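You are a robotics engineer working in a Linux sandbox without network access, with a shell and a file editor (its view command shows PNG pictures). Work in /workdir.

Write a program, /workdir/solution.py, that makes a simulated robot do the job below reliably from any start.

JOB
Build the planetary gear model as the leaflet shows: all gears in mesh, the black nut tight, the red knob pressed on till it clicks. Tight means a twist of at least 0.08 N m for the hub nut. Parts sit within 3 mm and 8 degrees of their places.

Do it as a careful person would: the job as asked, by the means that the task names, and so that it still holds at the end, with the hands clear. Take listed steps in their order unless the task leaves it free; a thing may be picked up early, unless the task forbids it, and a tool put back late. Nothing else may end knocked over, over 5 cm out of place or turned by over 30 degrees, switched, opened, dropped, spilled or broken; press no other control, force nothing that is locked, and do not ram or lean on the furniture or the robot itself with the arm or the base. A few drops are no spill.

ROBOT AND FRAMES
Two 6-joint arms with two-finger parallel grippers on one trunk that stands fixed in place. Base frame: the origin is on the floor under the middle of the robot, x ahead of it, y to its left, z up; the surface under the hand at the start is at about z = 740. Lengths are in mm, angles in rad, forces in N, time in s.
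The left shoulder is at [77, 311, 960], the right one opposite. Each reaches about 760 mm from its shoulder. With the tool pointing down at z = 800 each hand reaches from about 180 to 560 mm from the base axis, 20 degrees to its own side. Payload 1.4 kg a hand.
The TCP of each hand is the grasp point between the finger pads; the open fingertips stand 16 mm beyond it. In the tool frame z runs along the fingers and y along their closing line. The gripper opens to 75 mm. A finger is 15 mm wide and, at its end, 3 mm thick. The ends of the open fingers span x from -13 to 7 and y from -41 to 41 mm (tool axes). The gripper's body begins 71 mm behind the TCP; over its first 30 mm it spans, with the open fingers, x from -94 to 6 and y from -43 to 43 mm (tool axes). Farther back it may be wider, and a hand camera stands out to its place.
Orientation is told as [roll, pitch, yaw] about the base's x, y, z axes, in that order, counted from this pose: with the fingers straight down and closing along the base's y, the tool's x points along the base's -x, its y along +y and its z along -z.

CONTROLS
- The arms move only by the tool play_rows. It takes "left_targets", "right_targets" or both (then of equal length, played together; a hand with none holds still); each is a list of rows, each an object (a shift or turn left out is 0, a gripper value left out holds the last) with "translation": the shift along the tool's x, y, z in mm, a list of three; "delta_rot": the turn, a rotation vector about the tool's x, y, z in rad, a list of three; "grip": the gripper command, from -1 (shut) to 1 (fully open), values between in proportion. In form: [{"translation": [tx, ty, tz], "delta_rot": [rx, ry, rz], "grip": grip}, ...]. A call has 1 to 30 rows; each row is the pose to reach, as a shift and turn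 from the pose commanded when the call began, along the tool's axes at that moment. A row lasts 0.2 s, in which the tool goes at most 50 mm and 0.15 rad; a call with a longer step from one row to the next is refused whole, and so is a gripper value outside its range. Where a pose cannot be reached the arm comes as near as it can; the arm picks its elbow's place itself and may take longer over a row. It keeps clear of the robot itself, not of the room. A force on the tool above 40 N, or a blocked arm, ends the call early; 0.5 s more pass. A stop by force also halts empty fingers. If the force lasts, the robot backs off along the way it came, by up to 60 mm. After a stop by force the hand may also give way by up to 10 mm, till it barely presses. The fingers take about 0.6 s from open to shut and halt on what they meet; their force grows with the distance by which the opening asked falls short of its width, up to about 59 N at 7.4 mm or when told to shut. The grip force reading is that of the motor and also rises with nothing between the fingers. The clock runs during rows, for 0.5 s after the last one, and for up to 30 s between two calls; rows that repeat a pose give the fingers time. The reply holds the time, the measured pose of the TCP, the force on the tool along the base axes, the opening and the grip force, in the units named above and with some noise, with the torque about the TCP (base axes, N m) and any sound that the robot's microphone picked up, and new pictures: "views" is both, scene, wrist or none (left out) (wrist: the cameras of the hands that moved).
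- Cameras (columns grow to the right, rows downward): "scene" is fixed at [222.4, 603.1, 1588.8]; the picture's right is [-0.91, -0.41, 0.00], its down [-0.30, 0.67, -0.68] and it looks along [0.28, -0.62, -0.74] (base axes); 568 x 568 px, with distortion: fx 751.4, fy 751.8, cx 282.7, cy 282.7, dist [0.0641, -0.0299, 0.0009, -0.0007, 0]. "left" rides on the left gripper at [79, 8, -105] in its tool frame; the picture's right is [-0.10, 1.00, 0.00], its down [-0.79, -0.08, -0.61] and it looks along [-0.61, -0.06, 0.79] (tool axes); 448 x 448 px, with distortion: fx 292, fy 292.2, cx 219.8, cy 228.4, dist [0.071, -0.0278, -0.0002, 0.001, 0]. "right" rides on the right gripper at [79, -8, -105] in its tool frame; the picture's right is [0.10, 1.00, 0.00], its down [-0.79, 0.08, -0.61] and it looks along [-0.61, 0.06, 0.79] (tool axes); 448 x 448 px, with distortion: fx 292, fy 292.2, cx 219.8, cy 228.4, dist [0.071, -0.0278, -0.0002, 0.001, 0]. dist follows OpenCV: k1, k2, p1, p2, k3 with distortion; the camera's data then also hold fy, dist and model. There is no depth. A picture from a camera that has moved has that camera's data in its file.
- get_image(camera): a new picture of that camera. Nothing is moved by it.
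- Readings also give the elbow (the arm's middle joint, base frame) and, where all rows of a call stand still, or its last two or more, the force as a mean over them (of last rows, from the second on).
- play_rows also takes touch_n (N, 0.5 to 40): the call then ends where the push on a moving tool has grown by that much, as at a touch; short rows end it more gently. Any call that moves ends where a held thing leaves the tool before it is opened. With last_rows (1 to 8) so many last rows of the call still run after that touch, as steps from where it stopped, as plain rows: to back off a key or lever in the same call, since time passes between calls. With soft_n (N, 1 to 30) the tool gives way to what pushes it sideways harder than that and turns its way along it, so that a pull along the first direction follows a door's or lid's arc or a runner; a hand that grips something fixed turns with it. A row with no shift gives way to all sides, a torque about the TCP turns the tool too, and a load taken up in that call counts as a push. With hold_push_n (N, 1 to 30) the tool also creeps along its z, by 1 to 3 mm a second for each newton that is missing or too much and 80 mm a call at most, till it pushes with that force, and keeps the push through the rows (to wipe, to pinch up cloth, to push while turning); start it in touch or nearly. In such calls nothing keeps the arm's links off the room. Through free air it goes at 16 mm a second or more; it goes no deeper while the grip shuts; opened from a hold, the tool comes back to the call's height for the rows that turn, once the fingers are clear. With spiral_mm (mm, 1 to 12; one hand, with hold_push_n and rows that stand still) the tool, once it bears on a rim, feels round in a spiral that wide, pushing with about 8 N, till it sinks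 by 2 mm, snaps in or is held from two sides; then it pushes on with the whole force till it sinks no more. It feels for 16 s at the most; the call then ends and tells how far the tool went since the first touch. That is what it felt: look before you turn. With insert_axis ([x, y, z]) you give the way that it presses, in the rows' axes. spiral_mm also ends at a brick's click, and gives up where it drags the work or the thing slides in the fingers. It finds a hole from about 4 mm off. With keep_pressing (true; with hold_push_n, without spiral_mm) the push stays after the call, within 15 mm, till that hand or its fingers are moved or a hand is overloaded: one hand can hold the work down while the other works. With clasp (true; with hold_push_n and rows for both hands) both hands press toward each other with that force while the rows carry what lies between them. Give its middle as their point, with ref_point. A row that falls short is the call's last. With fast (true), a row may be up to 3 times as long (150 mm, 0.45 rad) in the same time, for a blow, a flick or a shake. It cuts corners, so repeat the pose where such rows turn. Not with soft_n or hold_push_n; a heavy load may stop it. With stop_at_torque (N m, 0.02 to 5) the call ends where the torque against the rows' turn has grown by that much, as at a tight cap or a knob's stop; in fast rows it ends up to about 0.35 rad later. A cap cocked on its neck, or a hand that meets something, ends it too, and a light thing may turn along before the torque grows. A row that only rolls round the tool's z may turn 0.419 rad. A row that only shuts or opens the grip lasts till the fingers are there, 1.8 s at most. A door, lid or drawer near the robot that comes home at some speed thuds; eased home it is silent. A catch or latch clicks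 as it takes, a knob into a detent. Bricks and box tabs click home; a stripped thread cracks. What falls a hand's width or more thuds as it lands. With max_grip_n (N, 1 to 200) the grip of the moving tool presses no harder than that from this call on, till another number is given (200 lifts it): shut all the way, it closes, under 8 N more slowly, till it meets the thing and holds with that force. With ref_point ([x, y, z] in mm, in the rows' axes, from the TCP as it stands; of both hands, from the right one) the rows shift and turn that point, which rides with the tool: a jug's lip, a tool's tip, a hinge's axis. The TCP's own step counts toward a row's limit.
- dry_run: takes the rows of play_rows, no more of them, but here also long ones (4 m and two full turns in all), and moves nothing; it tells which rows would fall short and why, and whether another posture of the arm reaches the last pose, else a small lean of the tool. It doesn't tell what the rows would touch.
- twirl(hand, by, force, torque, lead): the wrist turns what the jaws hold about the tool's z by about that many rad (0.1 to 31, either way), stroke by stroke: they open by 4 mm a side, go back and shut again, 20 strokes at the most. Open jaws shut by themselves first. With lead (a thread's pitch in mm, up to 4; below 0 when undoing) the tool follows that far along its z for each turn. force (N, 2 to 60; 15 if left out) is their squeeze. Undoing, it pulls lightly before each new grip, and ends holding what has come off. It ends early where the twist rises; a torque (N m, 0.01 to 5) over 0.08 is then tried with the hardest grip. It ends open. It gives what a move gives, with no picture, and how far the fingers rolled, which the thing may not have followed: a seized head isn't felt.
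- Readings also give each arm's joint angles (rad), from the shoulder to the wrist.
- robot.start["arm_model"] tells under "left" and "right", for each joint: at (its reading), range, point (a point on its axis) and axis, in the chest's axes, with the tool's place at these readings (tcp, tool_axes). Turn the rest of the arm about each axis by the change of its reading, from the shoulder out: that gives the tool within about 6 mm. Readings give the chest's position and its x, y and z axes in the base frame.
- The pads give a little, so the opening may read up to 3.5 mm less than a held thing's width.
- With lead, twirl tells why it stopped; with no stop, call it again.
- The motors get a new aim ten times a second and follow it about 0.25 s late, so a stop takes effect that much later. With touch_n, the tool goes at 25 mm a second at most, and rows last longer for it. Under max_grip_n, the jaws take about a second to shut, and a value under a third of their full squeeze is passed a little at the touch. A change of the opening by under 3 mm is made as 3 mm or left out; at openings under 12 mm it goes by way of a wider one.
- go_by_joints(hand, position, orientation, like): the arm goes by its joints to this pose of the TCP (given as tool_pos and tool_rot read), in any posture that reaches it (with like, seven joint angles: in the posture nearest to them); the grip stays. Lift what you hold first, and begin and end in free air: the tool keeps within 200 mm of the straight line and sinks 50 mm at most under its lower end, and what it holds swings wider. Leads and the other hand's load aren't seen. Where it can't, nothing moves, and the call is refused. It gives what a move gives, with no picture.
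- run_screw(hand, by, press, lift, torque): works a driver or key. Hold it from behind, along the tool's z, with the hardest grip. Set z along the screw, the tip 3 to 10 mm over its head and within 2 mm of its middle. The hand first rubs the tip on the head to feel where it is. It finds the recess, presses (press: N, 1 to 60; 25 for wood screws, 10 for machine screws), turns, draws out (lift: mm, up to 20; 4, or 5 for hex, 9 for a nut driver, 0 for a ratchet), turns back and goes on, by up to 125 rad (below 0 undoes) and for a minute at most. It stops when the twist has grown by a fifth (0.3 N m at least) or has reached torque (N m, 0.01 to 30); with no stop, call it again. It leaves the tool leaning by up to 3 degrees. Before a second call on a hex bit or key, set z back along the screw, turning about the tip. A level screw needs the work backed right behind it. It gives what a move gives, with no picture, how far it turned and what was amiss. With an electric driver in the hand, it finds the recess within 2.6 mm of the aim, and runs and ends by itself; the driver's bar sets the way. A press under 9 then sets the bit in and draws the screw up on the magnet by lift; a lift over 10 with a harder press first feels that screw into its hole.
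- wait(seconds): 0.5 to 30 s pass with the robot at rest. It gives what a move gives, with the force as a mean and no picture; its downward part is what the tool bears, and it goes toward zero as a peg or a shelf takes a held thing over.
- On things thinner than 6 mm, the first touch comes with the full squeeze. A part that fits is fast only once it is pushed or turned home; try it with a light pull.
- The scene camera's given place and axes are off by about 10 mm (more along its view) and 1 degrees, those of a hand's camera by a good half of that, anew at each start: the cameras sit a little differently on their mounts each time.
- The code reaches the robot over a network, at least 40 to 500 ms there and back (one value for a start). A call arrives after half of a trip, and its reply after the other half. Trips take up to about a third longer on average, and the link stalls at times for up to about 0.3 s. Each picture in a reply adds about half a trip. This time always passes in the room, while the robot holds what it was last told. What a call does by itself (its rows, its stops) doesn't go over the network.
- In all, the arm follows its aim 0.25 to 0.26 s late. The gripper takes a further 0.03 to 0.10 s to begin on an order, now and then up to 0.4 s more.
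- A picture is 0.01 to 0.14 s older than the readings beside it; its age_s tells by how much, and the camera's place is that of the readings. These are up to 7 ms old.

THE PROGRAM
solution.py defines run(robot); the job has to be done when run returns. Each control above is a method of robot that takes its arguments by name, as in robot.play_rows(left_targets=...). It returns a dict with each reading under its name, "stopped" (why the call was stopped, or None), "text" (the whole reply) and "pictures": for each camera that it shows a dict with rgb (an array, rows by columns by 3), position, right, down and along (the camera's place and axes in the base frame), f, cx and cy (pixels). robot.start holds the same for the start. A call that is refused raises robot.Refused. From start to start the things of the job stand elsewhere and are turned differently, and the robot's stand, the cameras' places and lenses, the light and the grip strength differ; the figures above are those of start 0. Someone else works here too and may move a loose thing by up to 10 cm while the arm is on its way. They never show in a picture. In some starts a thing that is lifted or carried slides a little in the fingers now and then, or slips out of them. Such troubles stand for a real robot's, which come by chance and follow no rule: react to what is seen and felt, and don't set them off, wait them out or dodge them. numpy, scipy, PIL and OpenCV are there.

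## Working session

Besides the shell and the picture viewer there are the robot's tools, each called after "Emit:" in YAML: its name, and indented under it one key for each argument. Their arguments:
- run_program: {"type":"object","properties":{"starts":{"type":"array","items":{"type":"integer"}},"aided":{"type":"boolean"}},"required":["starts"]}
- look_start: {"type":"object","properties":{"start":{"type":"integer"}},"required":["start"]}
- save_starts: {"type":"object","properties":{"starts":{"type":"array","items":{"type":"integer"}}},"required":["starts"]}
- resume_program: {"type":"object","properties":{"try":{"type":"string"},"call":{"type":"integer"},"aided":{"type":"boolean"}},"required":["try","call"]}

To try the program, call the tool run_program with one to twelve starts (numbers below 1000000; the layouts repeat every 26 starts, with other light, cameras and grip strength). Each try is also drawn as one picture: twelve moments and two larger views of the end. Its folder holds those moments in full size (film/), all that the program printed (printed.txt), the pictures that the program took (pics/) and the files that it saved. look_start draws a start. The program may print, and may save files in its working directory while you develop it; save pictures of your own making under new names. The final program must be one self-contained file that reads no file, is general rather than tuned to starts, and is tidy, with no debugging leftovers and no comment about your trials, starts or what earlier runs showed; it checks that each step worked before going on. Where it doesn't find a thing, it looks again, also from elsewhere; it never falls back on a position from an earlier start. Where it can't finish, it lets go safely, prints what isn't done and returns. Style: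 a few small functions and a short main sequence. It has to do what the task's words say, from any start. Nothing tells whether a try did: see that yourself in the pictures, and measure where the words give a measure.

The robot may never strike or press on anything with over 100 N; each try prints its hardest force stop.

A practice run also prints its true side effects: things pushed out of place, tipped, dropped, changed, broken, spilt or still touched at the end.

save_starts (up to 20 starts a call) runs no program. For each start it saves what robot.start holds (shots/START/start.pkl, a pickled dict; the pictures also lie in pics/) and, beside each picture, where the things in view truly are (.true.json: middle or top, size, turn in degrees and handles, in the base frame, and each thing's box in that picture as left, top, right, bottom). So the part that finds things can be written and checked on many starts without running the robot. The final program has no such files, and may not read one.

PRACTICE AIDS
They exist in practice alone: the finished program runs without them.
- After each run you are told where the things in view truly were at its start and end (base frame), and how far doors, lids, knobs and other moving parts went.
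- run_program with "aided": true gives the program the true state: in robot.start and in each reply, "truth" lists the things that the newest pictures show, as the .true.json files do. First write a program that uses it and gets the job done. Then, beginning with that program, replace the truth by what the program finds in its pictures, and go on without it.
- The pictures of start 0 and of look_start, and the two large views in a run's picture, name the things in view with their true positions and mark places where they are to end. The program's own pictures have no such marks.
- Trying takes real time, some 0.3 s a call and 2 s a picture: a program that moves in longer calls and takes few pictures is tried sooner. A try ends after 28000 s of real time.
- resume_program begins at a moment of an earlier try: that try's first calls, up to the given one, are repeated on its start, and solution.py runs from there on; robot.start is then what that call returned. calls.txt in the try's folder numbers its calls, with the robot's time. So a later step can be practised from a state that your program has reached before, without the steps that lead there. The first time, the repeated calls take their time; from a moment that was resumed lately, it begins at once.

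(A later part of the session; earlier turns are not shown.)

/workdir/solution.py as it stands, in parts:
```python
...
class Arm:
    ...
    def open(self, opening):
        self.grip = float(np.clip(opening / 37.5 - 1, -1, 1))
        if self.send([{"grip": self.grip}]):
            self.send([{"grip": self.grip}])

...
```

```bash
cd /workdir/src; cat i_work.py j_build.py x_dev.py y_main.py z_res.py
```

```text
# ---------------------------------------------------------------- picking up and setting down

BASE_WEIGHT = 7.0


def review(bench, view, part):
    """Finds the part and its loose neighbours in the view; tells how far the part has gone."""
    for other in bench.parts:
        if other is not part and other.seat is None and length(other.centre - part.centre) < 70 + other.kind.radius + part.kind.radius:
            if other.kind not in (RACK, BEARING) and not other.lost and (np.abs(view.project(other.centre) - view.centre) < 190).all():
                bench.locate(view, other)
                other.lost = False
    gone = bench.locate(view, part)
    if gone == np.inf:
        part.lost = True
        raise Mishap(f"the {part.kind.name} isn't where it was")
    return gone


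def draw_near(bench, part):
    """Drags a part that no grip reaches toward the robot; if it stays behind, tries a little to either side."""
    arm, start, _ = best_drag(bench, bench.arms, part)
    arm.open(0)
    bench.go(arm, raised(start, 60))
    for aside in 0, -3.5, 3.5:
        if review(bench, arm.look(), part) > 30:
            return
        start = best_drag(bench, [arm], part)[1]
        bench.go(arm, raised(start, 25))
        arm.land(raised(start, 15), within=4)
        if review(bench, arm.look(), part) > 12:
            return
        start, end = np.array(best_drag(bench, [arm], part)[1:]) @ flat(aside)
        arm.sink(start, 15)
        log("   drag from", aside, gap(start, arm.tool)); arm.look()  # dev
        arm.follow([start] * 3 + [nudged(start, gap(start, end) * share) for share in np.linspace(0, 1, 24) ** 1.3], 2)
        log("   drag to", gap(end, arm.tool))  # dev
        arm.rise(50)
    review(bench, arm.look(), part)


def grasp(arm, part, grip, rise=18):
    """Comes down round the part from rise mm above, and shuts the fingers on it."""
    goal = part.frame @ grip.frame
    for _ in range(3):
        arm.sink(goal, rise)
        miss = gap(arm.tool, goal)
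        log("   sink", miss[:3], np.degrees(miss[3:]))  # dev
        if length(miss[:2]) < 2.2 and abs(miss[2]) < 3:
            break
    if length(miss[:3]) > 7:
        raise Mishap(f"the fingers don't get round the {part.kind.name}")
    arm.open(0)
    log("   shut", arm.opening, grip.width)  # dev
    if abs(arm.opening + 1 - grip.width) > 3.5:
        part.lost = part.seat is None
        arm.open(grip.width + PLAY)
        raise Mishap(f"the fingers missed the {part.kind.name}")
    arm.load, arm.hold = part, inv(arm.tool) @ part.frame
    arm.hold[1, 3] -= (arm.hold @ grip.frame)[1, 3]


def take(bench, part, seats):
    """Picks the part up with a grip that suits its next move, and gives that move; or only drags it nearer."""
    arms = bench.arms
    for height in 65, 28, 28, 28:
        move = next_move(bench, arms, part, seats) or next_move(bench, [arm for arm in bench.arms if arm not in arms], part, seats)
        if not move:
            return draw_near(bench, part)
        arm, grip = move[:2]
        arm.open(grip.width + PLAY)
        bench.go(arm, raised(part.frame @ grip.frame, height))
        gone = review(bench, arm.look(), part)
        arms = [arm] if gone < 30 else bench.arms
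        if height < 65 and gone < 8:
            break
    else:
        raise Mishap(f"the {part.kind.name} keeps moving")
    arm.land(raised(part.frame @ grip.frame, 20), within=3)
    grasp(arm, part, grip)
    arm.weight = BASE_WEIGHT * (part is bench.base)
    arm.rise(25, pace=6)
    return move


def check_hold(arm, view):
    """Measures how the load sits in the fingers."""
    if arm.opening < 3:
        raise Mishap(f"the {arm.load.kind.name} has slipped out")
    mesh, tries = joined([(arm.load.kind.mesh, inv(pose(PAD)) @ arm.hold)]), []
    for doubt, widths in ([2, 0.6, 1.2, 0.012, 0.03, 0.05], WIDE), ([5, 0.6, 4, 0.012, 0.12, 0.05], (12, 8) + WIDE):
        tries.append(fit([arm.own(view)], mesh, pose(PAD), doubt, widths=widths))
        log("  hold", view.number, gap(pose(PAD), tries[-1][0]) * [1, 1, 1, 57, 57, 57], "%.2f" % tries[-1][1])  # dev
        if tries[0][1] > FOUND:
            break
    frame, support = tries[-1] if tries[-1][1] > tries[0][1] + 0.06 else tries[0]
    if support > 0.2:
        arm.hold = frame @ inv(pose(PAD)) @ arm.hold


def has_tipped(arm, view):
    """Whether the load has swung far round between the pads."""
    mesh = joined([(arm.load.kind.mesh, inv(pose(PAD)) @ arm.hold)])
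    level, *swung = [fit([arm.own(view)], mesh, pose(PAD) @ tipped(pitch), [3, 0.6, 3, 0.012, 0.04, 0.05], widths=WIDE)[1] for pitch in (0, -0.6, 0.6)]
    return max(swung) > level + 0.11


def let_go(arm):
    part, arm.load, arm.weight = arm.load, None, 0.0
    if part:
        part.frame = arm.tool @ arm.hold
    with suppress(Mishap):
        arm.follow([raised(arm.tool, 0.5)])
    arm.open(min(arm.opening + 10, 75))
    arm.rise(35, pace=6)


def put_down(bench, arm, goal):
    """Sets the load on the table."""
    part = arm.load
    bench.go(arm, raised(goal @ inv(arm.hold), 35))
    if part is not bench.base:
        check_hold(arm, arm.look())
    arm.sink(goal @ inv(arm.hold), 20, depth=5)
    if arm.weight:
        arm.weight = 0.0
        arm.follow([goal @ inv(arm.hold)] * 5, np.linspace(-BASE_WEIGHT, 1, 5))
    log("   put", gap(arm.tool @ arm.hold, goal))  # dev
    let_go(arm)
    part.frame = on_table(part.frame)
    if part is bench.base:
        bench.set_base(part.frame)


def shift_base(bench):
    """Carries the base by its shaft to where an arm can build on it, and calibrates the arms there."""
    move = take(bench, bench.base, [])
    if move:
        put_down(bench, move.arm, move.goal)
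        bench.learn_arms()


def recover(bench):
    """After a mishap: sets down what is still held, notes where anything fell, and lifts the hands clear."""
    for arm in bench.arms:
        part = arm.load
        if part:
            arm.open(0)
        if part and arm.opening < 3:
            frame, arm.load, arm.weight = arm.tool @ arm.hold, None, 0.0
            part.frame, part.lost = on_table(frame), part.seat is None
        elif part and part.seat is None:
            arm.rise(20)
            goals, costs = free_places(bench, part, [part.kind.rests[0] if tilt_of(arm.tool @ arm.hold) > 1 else np.eye(4)], [arm])
            put_down(bench, arm, goals[(costs + strain(arm, goals @ inv(arm.hold))).argmin()])
        if arm.load or arm.tool[2, 3] < TABLE + 110:
            let_go(arm)


# ---------------------------------------------------------------- building in

# A step of the leaflet: the part; what it goes on, and its seat in that thing's frame; the heights over the seat at which
# it meets that thing and is guided by it; the hardest push (N); and the circling (mm) and twist (rad) that help it in.
Step = namedtuple("Step", "kind host seat entry guided push sweep twist")
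STEPS = [*[Step(BEARING, BASE, flat(*pin, PLATE + 0.4), 26, 23, 32, 4, 0.05) for pin in PINS],
         *[Step(PLANET, BASE, flat(*pin, PLATE + 1.3), 18, 15, 30, 4, 0.1) for pin in PINS],
         Step(SUN, BASE, flat(z=PLATE + 0.5, yaw=np.pi / 12), 48, 45, 12, 4, 0.25),
         Step(RING, BASE, flat(z=PLATE + 0.5), 15, 13, 5, 1, 0.11),
         Step(KEEPER, BASE, flat(z=PLATE + 16.7), 13, 10, 20, 4, 0.03),
         Step(CRANK, SUN, flat(z=27.1), 11, 8.5, 20, 3, 0.15),
         Step(NUT, BASE, flat(z=PLATE + 44), 5, 3, 6, 4, 0),
         Step(KNOB, CRANK, flat(52, 0, 10), 10, 5.5, 32, 3.5, 0)]
NUT_HOME = PLATE + 37  # the height of the tight nut; its step's seat is where the thread begins


def stir(arm, goal, radius, twist, push):
    """Pushes the load toward its goal while circling and turning it to and fro, then eases off."""
    axis, phases = pose((goal @ arm.hold)[:3, 3]), np.linspace(0, 4 * np.pi, 26)
    swell, height = np.sin(phases / 4), max(gap(goal, arm.tool)[2], 0)
    frames = [axis @ flat(radius * size * np.cos(phase), radius * size * np.sin(phase), max(height - 2 * phase, 0), twist * np.sin(phase / 2))
              @ inv(axis) @ goal for phase, size in zip(phases, swell)]
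    arm.follow(frames, push * np.minimum(2 * swell, 1))


class Fitting:
    """One step of the leaflet, and how far it has got."""

    def __init__(self, bench, step):
        self.bench, self.step, self.seat, self.arm, self.part, self.pressed = bench, step, step.seat, None, None, False
        self.leeway = 1.5  # mm that the part may stand proud; more once pressing again hasn't helped

    @property
    def host(self):
        return self.bench.all(self.step.host)[0]

    @property
    def clicked(self):
        return any(arm.clicks for arm in self.bench.arms)

    def sight(self, view, turns=1):
        """Finds the base in the view, and how the host is turned on it."""
        self.bench.sight_base(view)
        if self.host is not self.bench.base:
            self.bench.settle(view, self.host, turns=turns)

    def match_teeth(self, view):
        """Turns the ring's seat so that its teeth meet the gaps of all three planets: back by a third of the sun's turn."""
        sun = self.bench.all(SUN)[0]
        self.bench.settle(view, sun, turns=SUN.twins)
        self.seat = turned_like(RING, self.step.seat @ flat(yaw=-yaw_of(sun.seat) / 3), self.seat)

    def note_seat(self):
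        self.part.seat = inv(self.bench.base.frame) @ self.host.frame @ self.seat

    def line_up(self):
        """From a fresh picture: the tool's frame that brings the load to its seat, and how far the load is off it."""
        view = self.arm.look()
        check_hold(self.arm, view)
        if has_tipped(self.arm, view):
            self.part.seat = None
            raise Mishap(f"the {self.part.kind.name} has tipped in the fingers")
        self.sight(view)
        if self.step.kind is RING and self.part.seat is None:
            self.match_teeth(view)
        seat = self.host.frame @ self.seat
        return seat @ inv(self.arm.hold), gap(seat, self.arm.tool @ self.arm.hold)

    def put_on(self):
        """Lines the load up over its seat, and lowers it onto its host."""
        arm, base, entry, goal = self.arm, self.bench.base, self.step.entry, self.host.frame @ self.seat @ inv(self.arm.hold)
        for _ in range(5):
            self.bench.go(arm, raised(goal, entry + 32 + 80 * base.lost))
            goal, miss = self.line_up()
            if length(miss[:2]) < 12 and miss[2] < entry + 60 and not base.lost:
                arm.land(raised(goal, entry + 9), within=2.5)
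                goal, miss = self.line_up()
                if length(miss[:2]) < 6 and not base.lost:
                    return arm.sink(raised(goal, entry), depth=min(entry, 12))
        raise Mishap("the base isn't where it was")

    def press_home(self):
        """Works the load down till it goes no farther: gently till it is guided, then harder each time.
        Tells how far it then stands over its seat."""
        step, height = self.step, np.inf
        for share in 0.1, 0.25, 0.45, 0.7, 1, 1, None:
            goal, miss = self.line_up()
            last, height, guided = height, miss[2], miss[2] < step.guided
            log("   press", share, miss * [1, 1, 1, 57, 57, 57], truly(Part(step.kind, self.arm.tool @ self.arm.hold)))  # dev
            if length(miss[:2]) > 8:
                self.part.seat = None
                raise Mishap(f"the {step.kind.name} has slid aside")
            if not share or share > 0.5 and not guided or height < 3 and (self.clicked if step.kind is KNOB else last - height < 0.8):
                return height
            with suppress(Mishap):
                stir(self.arm, goal, min(step.sweep, 1.5 if guided else 4), step.twist, step.push * min(share, 1 if guided else 0.2))

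    def centre_ring(self):
        """Moves the seated ring to the middle of its play, and tells whether it gets there: it can't if it is a tooth
        out at one of the planets."""
        for attempt in range(5):
            goal, miss = self.line_up()
            log("   centre", miss * [1, 1, 1, 57, 57, 57], truly(Part(RING, self.arm.tool @ self.arm.hold)))  # dev
            if length(miss[:2]) < 1.25 or attempt == 4:
                return length(miss[:2]) < 1.25
            self.arm.sink(flat(*-0.15 * attempt * miss[:2]) @ goal, 4)

    def work_in(self):
        """Presses the load home and tells whether it went in, or has begun to sit tight; else lifts it off."""
        kind, self.pressed = self.step.kind, False
        self.note_seat()
        height = self.press_home()
        self.pressed = height < (self.step.guided - 1 if kind in (BEARING, KNOB) else 3) and (kind is not RING or self.centre_ring())
        if not self.pressed:
            self.arm.rise(self.step.entry + 15 - min(height, self.step.entry), pace=6)
            self.part.seat = None
        return self.pressed

    def insert(self):
        for _ in range(4):
            self.put_on()
            if self.work_in():
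                return
        raise Mishap(f"the {self.step.kind.name} doesn't go on")

    def seats(self):
        """All frames in which the part is in its place; a host that can turn is first looked at anew."""
        if self.host is not self.bench.base:
            for view in self.bench.views_of(self.host.centre, 190, 1):
                self.sight(view, 18 if self.host.kind is CRANK else 6)
        return self.step.seat @ np.array([flat(yaw=yaw) for yaw in circle({PLANET: 12, SUN: 12, KEEPER: 3, CRANK: 6}.get(self.step.kind, 24))])

    def bring(self):
        """Takes a part of the step's kind and puts it in; or only brings it nearer to that. Tells whether it is in."""
        bench = self.bench
        part = min((part for part in bench.all(self.step.kind) if part.seat is None),
                   key=lambda part: length(part.centre - bench.base.centre) + 1000 * part.lost)
        bench.require(part)
        seats, host = self.seats(), self.host.frame
        move = take(bench, part, host @ seats)
        if not move or not move.final:
            return move and put_down(bench, move.arm, move.goal)
        self.arm, self.part, self.seat = move.arm, part, inv(host) @ move.goal
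        for arm in bench.arms:
            arm.clicks = 0
        self.insert()
        if part.kind is NUT:
            turn_nut(bench, self.arm, [])
        let_go(self.arm)
        return True

    def views(self):
        """Pictures of the part on its seat: from where the hand is, then from other sides."""
        yield self.arm.look()
        yield from self.bench.views_of(self.part.centre, 170 + self.part.kind.radius, 2)

    def check(self):
        """Tells whether the part sits home. Presses it again if it stands proud; gives it up if it isn't there."""
        bench, part, lowest = self.bench, self.part, np.inf
        for view in self.views():
            self.sight(view)
            self.note_seat()
            lowest = min(lowest, bench.settle(view, part, (0, 6, 12), part.kind.twins))
            part.home = self.pressed and lowest < self.leeway and (self.clicked or part.kind is not KNOB)
            if part.home:
                return True
        if lowest == np.inf:
            part.frame, part.seat, part.lost = on_table(part.frame), None, True
            raise Mishap(f"the {part.kind.name} isn't on its seat")
        part.frame, self.leeway = raised(bench.base.frame @ part.seat, lowest + 1), min(self.leeway + 0.8, 3)
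        self.arm, grip = best_move(bench, bench.arms, part, part.frame[None], 0, True)[:2]
        self.arm.open(grip.width + PLAY)
        bench.go(self.arm, raised(part.frame @ grip.frame, 20))
        grasp(self.arm, part, grip)
        if not self.work_in():
            self.insert()
        let_go(self.arm)
        return False

    def attempt(self):
        if self.bench.base.lost:
            self.bench.seek(self.bench.base)
        if self.part and self.part.seat is not None:
            return self.check()
        if not builders(self.bench) and self.step.kind is not KNOB:
            return shift_base(self.bench)
        return self.bring() and self.check()


# ---------------------------------------------------------------- tightening the nut

def stroke(arm, frame, grip):
    """Tool frames along the longest clockwise turn that the arm can give a part in this frame."""
    tools = frame @ np.array([flat(yaw=yaw) for yaw in circle(56)]) @ grip
    rolls = joints_of(arm.foot, tools)[0][:, 5]
    order = (-rolls).argsort()
    runs = ndimage.label(((strain(arm, tools) < np.inf) & (np.abs(rolls) < 1.88))[order])[0]
    return tools[order][runs == np.bincount(runs, minlength=2)[1:].argmax() + 1]


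def ahead_of(arm, tools):
    """The frames of a path from the one nearest to the tool on."""
    return tools[np.argmin([length(gap(arm.tool, tool)[3:]) for tool in tools]):]


def turn_nut(bench, arm, twists):
    """Turns the held nut on to the stroke's end, the more slowly the nearer it is to home. Tells whether the twist
    rose well over those felt before, which hold the wrist's own friction."""
    frame = bench.base.frame @ arm.load.seat
    tools, rows = ahead_of(arm, stroke(arm, frame, inv(arm.hold))), 2 if arm.load.seat[2, 3] < NUT_HOME + 2 else 6
    for first in range(0, len(tools), rows):
        arm.follow(tools[first:first + rows], 2)
        twists.append(arm.reply[arm.side + "_torque"][2])
        if twists[-1] > np.percentile(twists, 40) + 0.24:
            log("   tight", np.round(twists[-12:], 2).tolist(), np.median(twists))  # dev
            return True
    log("   turned", np.round(twists[-6:], 2).tolist(), truly(arm.load))  # dev
    return False


def tighten(bench, twists):
    """Turns the nut down the shaft, stroke by stroke. Tells whether it is tight on the crank."""
    nut, grip = bench.all(NUT)[0], GRIPS[NUT][0]
    arm = max(bench.arms, key=lambda arm: len(stroke(arm, nut.frame, grip.frame)) - 6 * arm.parked)
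    arm.open(grip.width + PLAY)
    bench.go(arm, raised(stroke(arm, nut.frame, grip.frame)[0], 25))
    tight = False
    for _ in range(20):
        view = arm.look()
        if bench.sight_base(view) > 12:
            raise Mishap("the base has moved")
        height = bench.settle(view, nut, (0, -1))
        if height == np.inf:
            raise Mishap("the nut doesn't show on the shaft")
        nut.seat = raised(nut.seat, height)
        if tight:
            break
        nut.frame = stroke(arm, bench.base.frame @ nut.seat, grip.frame)[0] @ inv(grip.frame)
        grasp(arm, nut, grip, 10)
        tight = turn_nut(bench, arm, twists)
        arm.load = None
        arm.open(grip.width + PLAY)
        arm.follow(raised(ahead_of(arm, stroke(arm, nut.frame, grip.frame)[::-1]), 5))
    arm.rise(40)
    return tight and nut.seat[2, 3] < NUT_HOME + 2.5


import pickle, time, os, traceback  # dev
LOG = None if os.environ.get('DEVLIB') else open('log.txt', 'w')  # dev
PICS, TRUTH, T0 = [], {'calls': 0}, time.time()  # dev
np.set_printoptions(precision=1, suppress=True, linewidth=220, legacy='1.25')  # dev
def log(*things): print('%4d c%-4d' % (TRUTH.get('time', 0), TRUTH['calls']), *things, flush=True, file=LOG)  # dev
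def remark(reply):  # dev
    TRUTH['time'] = reply['time']  # dev
    lines = [l for l in reply['text'].split('\n') if l and not l.startswith(('time', 'left_', 'right_', 'chest', 'left joints', 'right joints', 'stops so far'))]  # dev
    if lines: log('   robot:', lines)  # dev
def keep(view):  # dev
    arm = view.arm; n = len(PICS); PICS.append(n)  # dev
    data = {k: getattr(view, k) for k in 'rgb focal centre dist pose tool joints opening'.split()}  # dev
    data.update(side=arm.side, wood=arm.wood, foot=arm.foot, offsets=arm.offsets.copy(), mount=arm.mount, time=TRUTH.get('time'), truth=TRUTH.get('truth'), load=arm.load and (arm.load.kind.name, arm.hold))  # dev
    data['parts'] = [(p.kind.name, p.frame) for p in TRUTH['bench'].parts] if 'bench' in TRUTH else []  # dev
    data['seats'] = [p.seat for p in TRUTH['bench'].parts]  # dev
    pickle.dump(data, open('v%03d.pkl' % n, 'wb')); view.number = n  # dev
class Spy:  # dev
    def __init__(self, robot): self.robot = robot; self.start = robot.start; self.Refused = robot.Refused; TRUTH['truth'] = robot.start.get('truth')  # dev
    def __getattr__(self, name):  # dev
        thing = getattr(self.robot, name)  # dev
        def call(**kw):  # dev
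            TRUTH['calls'] += 1; reply = thing(**kw)  # dev
            if name == 'get_image': TRUTH['truth'] = reply.get('truth')  # dev
            return reply  # dev
        return call  # dev
def truly(part):  # dev
    near = [t for t in TRUTH.get('truth') or [] if t['name'].replace('gear base', 'base').replace('ball bearing', 'ball').replace('crank knob', 'knob').count(part.kind.name.replace('bearing', 'ball'))]  # dev
    if not near: return ''  # dev
    t = min(near, key=lambda t: length(part.centre - t['centre']))  # dev
    return 'TRUE-me %s foot %s tilt %s yaw %s' % (t['centre'] - part.centre, t['foot_top_z'], t['tilt'], t['yaw'])  # dev
def checkpoint(bench, tag=''):  # dev
    P = bench.parts; ix = lambda p: p and P.index(p)  # dev
    pickle.dump(dict(parts=[(p.kind.name, p.frame, p.seat, p.lost) for p in P], table=bench.table, calls=TRUTH['calls'], arms=[dict({k: v for k, v in vars(a).items() if k not in ('robot', 'reply', 'partner')}, load=ix(a.load)) for a in bench.arms]), open('c%04d.pkl' % TRUTH['calls'], 'wb'))  # dev
    log('checkpoint', tag)  # dev
def restore(robot, path):  # dev
    d = pickle.load(open(path, 'rb')); b = Bench.__new__(Bench); TRUTH.update(bench=b, calls=d['calls'])  # dev
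    K = {k.name: k for k in globals().values() if isinstance(k, Kind)}  # dev
    b.robot, b.table, b.sightings, b.parts, b.arms = robot, d['table'], [], [], []  # dev
    for k, f, s, l in d['parts']: p = Part(K[k], f); p.seat, p.lost = s, l; b.parts.append(p)  # dev
    for v in d['arms']: a = Arm.__new__(Arm); vars(a).update(v, robot=robot, load=v['load'] is not None and b.parts[v['load']] or None); b.arms.append(a)  # dev
    b.arms[1].partner, b.arms[0].partner = b.arms; b.base = b.all(BASE)[0]; return b  # dev
# ---------------------------------------------------------------- the job

def persist(bench, name, action, attempts=12):
    """Repeats an action till it tells of success, putting things straight after each mishap."""
    trouble = "no attempt worked"
    for _ in range(attempts):
        checkpoint(bench, name)  # dev
        try:
            if action():
                return
        except Exception as mishap:
            trouble = mishap
            log("MISHAP", repr(mishap), '' if isinstance(mishap, Mishap) else traceback.format_exc())  # dev
            for _ in range(3):
                with suppress(Exception):
                    recover(bench)
                    break
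                log("RECOVERY FAILED")  # dev
    raise Mishap(trouble)


def run(robot):
    robot = Spy(robot)  # dev
    bench = Bench(robot)
    jobs = [(f"the {step.kind.name} put on", Fitting(bench, step).attempt) for step in STEPS]
    jobs.insert(-1, ("the nut tightened", partial(tighten, bench, [])))
    jobs.insert(0, ("the parts found", bench.survey))
    try:
        while jobs:
            persist(bench, *jobs[0])
            jobs.pop(0)
        print("The model is built.")
    except Mishap as trouble:
        print(f"Stopped: {trouble}. Not done:", ", ".join(name for name, _ in jobs))
    for arm in bench.arms:
        with suppress(Exception):
            bench.park(arm)
    checkpoint(bench, 'end')  # dev
def run(robot):
    t = robot.start['time']
    run, cp, view, first, last = min([(402, ('030_start64', 257, 67, 1, 3)), (521, ('030_start64', 257, None, 1, 3)), (844, ('030_start72', 407, None, 5, 6))], key=lambda c: abs(c[0] - t))[1]
    bench = restore(Spy(robot), '/workdir/runs/%s/c%04d.pkl' % (run, cp))
    for arm in bench.arms: arm.note(robot.start); arm.unsure = True
    for p in bench.parts: p.home = p.seat is not None
    jobs = [Fitting(bench, step) for step in STEPS[first:last]]
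    if view:
        d = pickle.load(open('/workdir/runs/%s/v%03d.pkl' % (run, view), 'rb')); arm = bench.arms[1]; job = jobs[0]
        part = [p for p in bench.parts if p.lost][0]; part.lost = False
        arm.load, arm.hold, arm.grip, job.arm, job.part = part, d['load'][1], -1, arm, part
        with suppress(Mishap): persist(bench, 'tilted', job.work_in, 1)
    for job in jobs: persist(bench, job.step.kind.name, job.attempt)
    for arm in bench.arms: bench.park(arm)
```

```bash
cd /workdir/runs; for r in 031_start64 032_start64 033_start72; do echo == $r; grep -E "MISHAP|==" $r/log.txt | head -40; cat $r/printed.txt | tail -5; done; df -h /workdir; free -m
```

```text
== 031_start64
   0 c258  MISHAP Mishap('the bearing has tipped in the fingers') 
== 032_start64
 596 c293  MISHAP Mishap('the bearing is out of reach') 
 606 c299  MISHAP Mishap('the bearing is out of reach') 
 673 c332  MISHAP Mishap('the bearing has tipped in the fingers') 
== 033_start72
Filesystem      Size  Used Avail Use% Mounted on
/dev/vda        252G  4.5G   77G   6% /
               total        used        free      shared  buff/cache   available
Mem:            3984         375        2836          13        1014        3609
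Swap:              0           0           0
```

```bash
cd /workdir/runs; grep -vE "land|resync" 032_start64/log.txt | cut -c1-200 | head -120
```

```text
   0 c257  checkpoint bearing
 530 c263    notice bearing ['0.67', '0.00', '0.15']
 530 c263    noticed 0 bearing [347.5 438.8 755.4] [-22.2  -4.6  11.9] TRUE-me [ 2.5 -4.8  1.6] foot [754.0, 761.0] tilt 180 yaw -82.0
 530 c263  plan bearing left final cost 1.40 tilt 0.03 rolls [-0.0, -0.2]
 537 c267  rack [458.1 266.3 740. ] [-0.4  1.2 90.2] 0.57
 537 c267    bearing [459.1 214.3 752.6] 1.0 0.51 TRUE-me [ 0.9 -6.4 -1.1] foot [752.0, 759.0] tilt 0 yaw -93.0
 537 c267    noticed 1 bearing [459.1 214.4 756.1] [-0.3  0.3  0.2] TRUE-me [ 0.9 -6.4 -1.1] foot [752.0, 759.0] tilt 0 yaw -93.0
 537 c267  plan bearing left final cost 0.40 tilt 0.02 rolls [-0.1, -0.2]
 540 c270  rack [459.6 266.2 739.6] [ 0.1  1.2 90.3] 0.57
 540 c270    bearing [460.7 214.  751.9] 1.0 0.53 TRUE-me [-0.8 -6.  -0.4] foot [752.0, 759.0] tilt 0 yaw -93.0
 540 c270    noticed 2 bearing [460.8 214.  755.4] [ 1.6 -0.4 -0.8] TRUE-me [-0.8 -6.  -0.4] foot [752.0, 759.0] tilt 0 yaw -93.0
 547 c272     sink [-0.2  0.  -0.2] [ 0.2  0.1 -0.1]
 548 c273     shut 20.9 21
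 555 c277    hold 3 [-0.  -0.4  0.5 -0.1  0.7  0.1] 0.53
 555 c277    base 3 [-1.   0.2  0.9 -0.1  0.   0.2] 0.60
 559 c279    hold 4 [-0.2 -0.1  0.3  0.   0.4  0.1] 0.54
 559 c279    base 4 [-0.1  0.4  0.2  0.   0.  -0. ] 0.61
 563 c281    hold 5 [ 0.1 -0.  -0.2  0.1 -0.   0.1] 0.48
 563 c281    base 5 [-0.   0.  -0.8  0.   0.  -0. ] 0.60
 563 c281     press 0.1 [ 0.1  0.1 23.4 -0.2 -0.  -0.2] TRUE-me [ 3.2 -6.2  0.1] foot [779.0, 787.0] tilt 2 yaw -62.0
 570 c283    hold 6 [ 0.   0.  -0.1  0.1  0.  -0. ] 0.49
 570 c283    base 6 [ 0.6  0.2 -0.3  0.   0.  -0. ] 0.59
 570 c283     press 0.25 [ 0.8  0.5 17.8  0.2  0.2 -0.3] TRUE-me [ 2.9 -5.7 -0. ] foot [773.0, 781.0] tilt 2 yaw -62.0
 577 c285    hold 7 [ 0.   0.   0.   0.1 -0.1  0.1] 0.48
 577 c285    base 7 [-0.8 -0.6 -0.1 -0.   0.   0. ] 0.56
 577 c285     press 0.45 [ 0.9  0.5  7.6 -0.2 -0.4 -0.9] TRUE-me [ 3.7 -5.2  0.2] foot [763.0, 771.0] tilt 3 yaw -62.0
 584 c287    hold 8 [-0.4 -0.   0.4  0.1  0.6  0.1] 0.47
 584 c287    base 8 [ 0.8  0.5  0.5 -0.  -0.  -0.7] 0.51
 584 c287     press 0.7 [ 1.  -0.1 -0.5 -0.   0.1 -0.1] TRUE-me [ 3.2 -6.1 -0.2] foot [755.0, 762.0] tilt 2 yaw -62.0
 591 c289    hold 9 [-0.5 -0.   0.2  0.1  1.1  0.1] 0.44
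 591 c289    base 9 [-0.7 -0.7  0.1 -0.   0.   0.1] 0.49
 591 c289     press 1 [ 1.4  0.  -1.2 -0.5  0.2 -0.9] TRUE-me [ 3.4 -5.5  0.4] foot [755.0, 762.0] tilt 0 yaw -63.0
 596 c293    base 10 [-0.2 -0.2  0.2  0.1 -0.   0.6] 0.60
 596 c293    settle 10 bearing [ 0.2  0.   0.1 -0.1  0.9 -0.6] 0.58 col 1.00 TRUE-me [ 4.4 -5.3 -1. ] foot [755.0, 762.0] tilt 0 yaw -63.0
 596 c293  checkpoint bearing
 596 c293  drag bearing right cost inf tilt 0.60
 596 c293  MISHAP Mishap('the bearing is out of reach') 
 602 c296  checkpoint bearing
 606 c299    notice bearing ['0.58', '0.12', '0.15']
 606 c299    noticed 11 bearing [347.4 439.8 756. ] [-0.1  1.   0.6] TRUE-me [ 2.6 -5.8  1. ] foot [754.0, 761.0] tilt 180 yaw -82.0
 606 c299  drag bearing right cost inf tilt 0.60
 606 c299  MISHAP Mishap('the bearing is out of reach') 
 611 c302  checkpoint bearing
 614 c305    notice bearing ['0.53', '0.24', '0.14']
 614 c305    noticed 12 bearing [346.4 438.4 760. ] [-0.9 -1.4  4. ] TRUE-me [ 3.6 -4.4 -3. ] foot [754.0, 761.0] tilt 180 yaw -82.0
 614 c305  plan bearing left final cost 2.83 tilt 0.25 rolls [-0.2, -0.0]
 620 c309    base 13 [ 1.5 -0.1 -0.1  0.   0.  -0.3] 0.58
 620 c309    notice bearing ['0.64', '0.00', '0.64']
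 620 c309    noticed 13 bearing [347.8 438.4 757.2] [ 1.4  0.  -2.8] TRUE-me [ 2.2 -4.4 -0.2] foot [754.0, 761.0] tilt 180 yaw -82.0
 620 c309  plan bearing left final cost 1.74 tilt 0.25 rolls [-0.2, -0.0]
 625 c313    base 14 [-0.4  0.6 -0.2  0.   0.   0.1] 0.57
 625 c313    notice bearing ['0.00', '0.65', '0.64']
 625 c313    noticed 14 bearing [347.8 439.  756.9] [-0.1  0.6 -0.3] TRUE-me [ 2.2 -5.   0.1] foot [754.0, 761.0] tilt 180 yaw -82.0
 632 c315     sink [ 2.4  0.2 -1.9] [-0.1 -0.4  0.2]
 635 c316     sink [ 1.2  0.9 -1.9] [-0.1 -0.1  0.1]
 636 c317     shut 20.6 21
 644 c322    hold 15 [-0.3 -0.4  0.1 -0.   0.4  0.4] 0.63
 644 c322    base 15 [-1.1  1.3  0.8  0.   0.   0.1] 0.61
 648 c324    hold 16 [-0.1 -0.1  0.2  0.  -0.1 -0.2] 0.64
 648 c324    base 16 [ 0.1 -0.6 -0.3 -0.   0.  -0.1] 0.60
 652 c326    hold 17 [-0.   0.1  0.1 -0.1 -0.5  0.3] 0.62
 652 c326    base 17 [ 0.   0.3 -0.8 -0.   0.   0.1] 0.61
 652 c326     press 0.1 [-0.6 -0.5 24.6  0.4 -0.3 -0.4] TRUE-me [ 3.1 -7.   0.1] foot [781.0, 788.0] tilt 179 yaw -67.0
 659 c328    hold 18 [-2.2 -0.4 -0.5  0.1 -1.7 -0.1] 0.34
 659 c328    hold 18 [  2.5   0.1  -3.6  -0.1 -13.3   0.1] 0.37
 659 c328    base 18 [ 0.3  0.5 -0.5  0.  -0.   0.1] 0.59
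 659 c328     press 0.25 [ 2.5  0.4 21.1  0.7 -1.8 -0.3] TRUE-me [ 0.8 -8.4  1.2] foot [773.0, 789.0] tilt 153 yaw -59.0
 666 c330    hold 19 [-0.4 -0.1  0.1  0.  -0.2  0.1] 0.33
 666 c330    hold 19 [-1.3 -0.2  2.5  0.1 -4.4  0.1] 0.35
 666 c330    base 19 [-0.6  0.3 -0.6  0.  -0.   0.1] 0.58
 666 c330     press 0.45 [ 3.1  0.6 20.5  0.1 -0.9 -0.7] TRUE-me [ 0.8 -8.9  2.4] foot [773.0, 789.0] tilt 154 yaw -59.0
 673 c332    hold 20 [-1.1 -0.2 -0.7  0.  -0.3  0. ] 0.34
 673 c332    hold 20 [ 2.5  0.1  2.3  0.   1.4 -0.2] 0.36
 673 c332  MISHAP Mishap('the bearing has tipped in the fingers') 
 684 c338    hold 21 [ 0.7  0.1 -0.5  0.  -1.8 -0.3] 0.35
 684 c338    hold 21 [  1.7   0.2   1.6  -0.  -14.6  -0.7] 0.39
 688 c339     put [ 0.5 -0.4 -1.7 -0.   0.  -0. ]
 698 c345  checkpoint bearing
 698 c345  plan bearing left final cost 0.65 tilt 0.00 rolls [0.0, -0.0]
 701 c348    notice sun ['0.58', '0.58']
 701 c348    noticed 22 sun [382.4  85.5 759.7] [-0.  -1.1 -1.5] 
 701 c348    notice bearing ['0.54', '0.54']
 701 c348    noticed 22 bearing [308.7  43.8 740.9] [-0.8  3.5 -2.6] 
 701 c348  plan bearing left final cost -0.38 tilt 0.00 rolls [0.0, -0.0]
 705 c351    notice sun ['0.59', '0.60']
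 705 c351    noticed 23 sun [383.1  85.4 758.9] [ 0.6 -0.  -0.8] 
 705 c351    notice bearing ['0.52', '0.52']
 705 c351    noticed 23 bearing [308.3  44.8 743.8] [-0.4  1.   2.8] 
 712 c353     sink [ 0.3  0.1 -0.4] [-0.1  0.1  0.2]
 713 c354     shut 20.9 21
 722 c358    hold 24 [-0.5 -0.4  0.1  0.2  1.   0.1] 0.48
 722 c358    base 24 [ 0.2 -1.8  1.4 -0.1 -0.1  0.2] 0.64
 725 c360    hold 25 [-0.2 -0.   0.3  0.2  0.7  0.1] 0.52
 725 c360    base 25 [ 0.4  1.1 -0.1  0.   0.   0. ] 0.63
 730 c362    hold 26 [ 0.1 -0.  -0.1  0.1 -0.3  0.1] 0.44
 730 c362    base 26 [-0.1  0.2 -0.3 -0.   0.  -0.1] 0.62
 730 c362     press 0.1 [-0.1 -0.3 23.5 -0.1 -0.4 -0.2] TRUE-me [ 4.5 -6.6  0.3] foot [779.0, 787.0] tilt 178 yaw -74.0
 737 c364    hold 27 [ 0.   0.1 -0.2  0.1  0.   0.2] 0.44
 737 c364    base 27 [ 0.1 -0.  -0.7  0.   0.  -0. ] 0.61
 737 c364     press 0.25 [ 0.5  0.3 18.8  0.1 -0.3 -0.6] TRUE-me [ 3.9 -6.1  0.7] foot [774.0, 782.0] tilt 178 yaw -75.0
 743 c366    hold 28 [ 0.   0.  -0.   0.2 -0.1  0.2] 0.42
 743 c366    base 28 [-0.1 -0.2  0.4 -0.   0.   0. ] 0.62
 743 c366     press 0.45 [ 0.5  0.4  6.1 -0.1 -0.5 -0.7] TRUE-me [ 4.1 -6.  -0.1] foot [761.0, 769.0] tilt 178 yaw -75.0
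 750 c368    hold 29 [-0.4 -0.1  0.1 -0.1  0.8 -0.2] 0.38
 750 c368    base 29 [ 0.1 -0.1  0.5  0.   0.  -0. ] 0.60
 750 c368     press 0.7 [ 0.7  0.3 -0.8 -0.3  0.3 -0.2] TRUE-me [ 3.6 -6.9  0.4] foot [755.0, 762.0] tilt 180 yaw -74.0
 757 c370    hold 30 [-0.5  0.   0.2 -0.1  0.5  0. ] 0.37
 757 c370    base 30 [-0.8 -0.7 -0.1 -0.   0.  -0. ] 0.59
 757 c370     press 1 [ 1.   0.6 -1.3 -0.2 -0.2 -0.1] TRUE-me [ 4.2 -6.4  1. ] foot [755.0, 762.0] tilt 180 yaw -73.0
 763 c374    base 31 [ 0.8  0.4  0.1  0.  -0.1  0.3] 0.63
 763 c374    settle 31 bearing [ 0.2  0.1 -0.2 -0.4  0.5 -0.3] 0.56 col 1.00 TRUE-me [ 4.3 -6.5 -0.3] foot [755.0, 762.0] tilt 180 yaw -73.0
```

```bash
cd /workdir; cat > dev/release.sh <<'E'
#!/bin/bash
cd /workdir/src; cat [a-j]_*.py y_main.py | grep -v '# dev$' > ../solution.py; python -m py_compile ../solution.py && wc -l ../solution.py
E
chmod +x dev/release.sh; dev/release.sh; python -m pyflakes solution.py 2>&1 | head; grep -n "log(\|truly\|TRUTH\|keep(view\|remark\|\.number" solution.py; awk 'length>140' solution.py | wc -l; tail -40 solution.py; rm -f runs/02*/v*.pkl; du -sh runs
```

```text
1668 ../solution.py
python3.13: No module named pyflakes
291:# Colours as log(red / green), log(blue / green) and log brightness, each less that of the table's wood.
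305:    logs = np.log(cv2.GaussianBlur(rgb.astype(np.float32), (0, 0), 0.7) + 8)
579:    """Moves one hand by its joints, and knows where it truly is from the readings and what its camera taught it."""
16
        arm.load = None
        arm.open(grip.width + PLAY)
        arm.follow(raised(ahead_of(arm, stroke(arm, nut.frame, grip.frame)[::-1]), 5))
    arm.rise(40)
    return tight and nut.seat[2, 3] < NUT_HOME + 2.5


# ---------------------------------------------------------------- the job

def persist(bench, name, action, attempts=12):
    """Repeats an action till it tells of success, putting things straight after each mishap."""
    trouble = "no attempt worked"
    for _ in range(attempts):
        try:
            if action():
                return
        except Exception as mishap:
            trouble = mishap
            for _ in range(3):
                with suppress(Exception):
                    recover(bench)
                    break
    raise Mishap(trouble)


def run(robot):
    bench = Bench(robot)
    jobs = [(f"the {step.kind.name} put on", Fitting(bench, step).attempt) for step in STEPS]
    jobs.insert(-1, ("the nut tightened", partial(tighten, bench, [])))
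    jobs.insert(0, ("the parts found", bench.survey))
    try:
        while jobs:
            persist(bench, *jobs[0])
            jobs.pop(0)
        print("The model is built.")
    except Mishap as trouble:
        print(f"Stopped: {trouble}. Not done:", ", ".join(name for name, _ in jobs))
    for arm in bench.arms:
        with suppress(Exception):
            bench.park(arm)
2.5G	runs
```

```bash
cd /workdir; cat runs/03*/log.txt runs/028*/log.txt | grep -E "^ *[0-9]+ c[0-9]+ +base " | awk '{print $NF}' | sort -n | uniq -c | head -30; python - <<'E'
import ast,re
src=open('solution.py').read(); t=ast.parse(src)
names=set()
for n in ast.walk(t):
    if isinstance(n,(ast.FunctionDef,ast.ClassDef)): names.add(n.name)
    if isinstance(n,ast.Name) and isinstance(n.ctx,ast.Store): names.add(n.id)
    if isinstance(n,ast.Attribute) and isinstance(n.ctx,ast.Store): names.add(n.attr)
    if isinstance(n,ast.alias): names.add(n.asname or n.name)
    if isinstance(n,ast.arg): names.add(n.arg)
for n in sorted(names):
    if len(re.findall(r'\b%s\b'%re.escape(n),src))<2: print('once',n)
for f in ast.walk(t):
    if isinstance(f,ast.FunctionDef):
        st={n.id for n in ast.walk(f) if isinstance(n,ast.Name) and isinstance(n.ctx,ast.Store)}|{a.arg for a in f.args.args}
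        ld={n.id for n in ast.walk(f) if isinstance(n,ast.Name) and isinstance(n.ctx,ast.Load)}
        if st-ld-{'_','self'}: print(f.name,st-ld-{'_','self'})
E
awk 'length>140{print NR": "length}' solution.py | tr '\n' ' '
```

```text
      1 0.13
      1 0.30
      6 0.37
      6 0.38
      5 0.39
      2 0.40
      3 0.41
     11 0.42
      4 0.43
      8 0.44
     15 0.45
     17 0.46
     22 0.47
     20 0.48
     29 0.49
     36 0.50
     37 0.51
     35 0.52
     27 0.53
     42 0.54
     50 0.55
     65 0.56
     94 0.57
     74 0.58
    115 0.59
    109 0.60
     77 0.61
     53 0.62
     72 0.63
     46 0.64
once run
persist {'name'}
210: 142 277: 146 282: 145 456: 153 616: 141 656: 145 757: 142 769: 150 774: 142 1051: 152 1069: 156 1130: 158 1131: 147 1338: 151 1413: 142 1521: 143 cat: 'runs/028*/log.txt': No such file or directory
```

```bash
cd /workdir/dev; cat ed.py; awk 'length>140' ../solution.py
```

```text
def sub(path, old, new, count=1):
    path='/workdir/src/'+path; s=open(path).read()
    assert s.count(old)>=1, (path, old)
    open(path,'w').write(s.replace(old,new,count))
def between(path, a, b, new):
    path='/workdir/src/'+path; s=open(path).read()
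    i=s.index(a); j=s.index(b,i) if b else len(s)
    open(path,'w').write(s[:i]+new+s[j:])
SUN = Kind("sun", [lathe([(4.2, 0), (14.6, 0), (14.6, 15), (10, 15), (10, 27), (-7, 27), (-7, 35), (-6.1, 37), (-4.2, 37), (4.2, 0)], YELLOW),
        quads = np.concatenate([np.zeros((0, 4, 3))] + [carry(part.frame, part.kind.mesh.quads[part.kind.mesh.normals @ part.frame[2, :3] > 0.05])
        self.heights = cv2.dilate(heights, cv2.getStructuringElement(cv2.MORPH_ELLIPSE if margin < 9 else cv2.MORPH_RECT, (2 * margin + 1,) * 2))
    own, whole = (first_hits(rays, [(mesh, inv(view.pose) @ at) for mesh, at in placed]) for placed in ([(kind.mesh, frame)], [*others, *view.blockers]))
        joints, room = joints_of(self.foot, np.array([nudged(frame, [0, 0, 0, y * lean, -x * lean, 0]) for lean in np.arange(0, 0.8, 0.02)]))
        self.aim, (position, orientation, like) = self.read, (self.reply[self.side + key] for key in ("_tool_pos", "_tool_rot", "_joint angles"))
        frame = pose(point) @ flat(yaw=heading + yaw) @ tipped(-pitch) @ DOWN @ pose(np.array([0.33, 0, -0.94]) * distance - arm.mount[:3, 3])
        return [flat(*guess[:2, 3] + 30 * part[:2], TABLE, yaw_of(guess) + 0.2 * part[2]) for guess, part in zip(guesses, values[30:].reshape(-1, 3))]
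        gaps = np.ravel([gap(place, tool_of(view.arm.foot, view.joints + view.arm.offsets) @ view.arm.mount @ seen) * [1, 1, 1, 200, 200, 200]
            others = held + [(part.kind.mesh, guess @ part.seat) for part in self.parts if part.seat is not None and part not in (view.arm.load, *fast)]
        tries = [fit([view], kind.mesh, seat @ flat(z=height, yaw=yaw), doubt, others, WIDE[1:3]) for height in heights for yaw in circle(turns, kind.same)]
    RING: grips(13.4, [spot for angle in circle(18) + np.pi / 36 for spot in all_round(57.9 * np.cos(angle), 57.9 * np.sin(angle), 8, 2, angle + np.pi / 2)]),
    KEEPER: [grip for skew in (0, -0.35, 0.35) for x, y in PINS for grip in grips(19, all_round(x, y, 5.5, 2, np.arctan2(y, x) + skew), not skew)],
    level, *swung = [fit([arm.own(view)], mesh, pose(PAD) @ tipped(pitch), [3, 0.6, 3, 0.012, 0.04, 0.05], widths=WIDE)[1] for pitch in (0, -0.6, 0.6)]
    frames = [axis @ flat(radius * size * np.cos(phase), radius * size * np.sin(phase), max(height - 2 * phase, 0), twist * np.sin(phase / 2))
        return self.step.seat @ np.array([flat(yaw=yaw) for yaw in circle({PLANET: 12, SUN: 12, KEEPER: 3, CRANK: 6}.get(self.step.kind, 24))])
```

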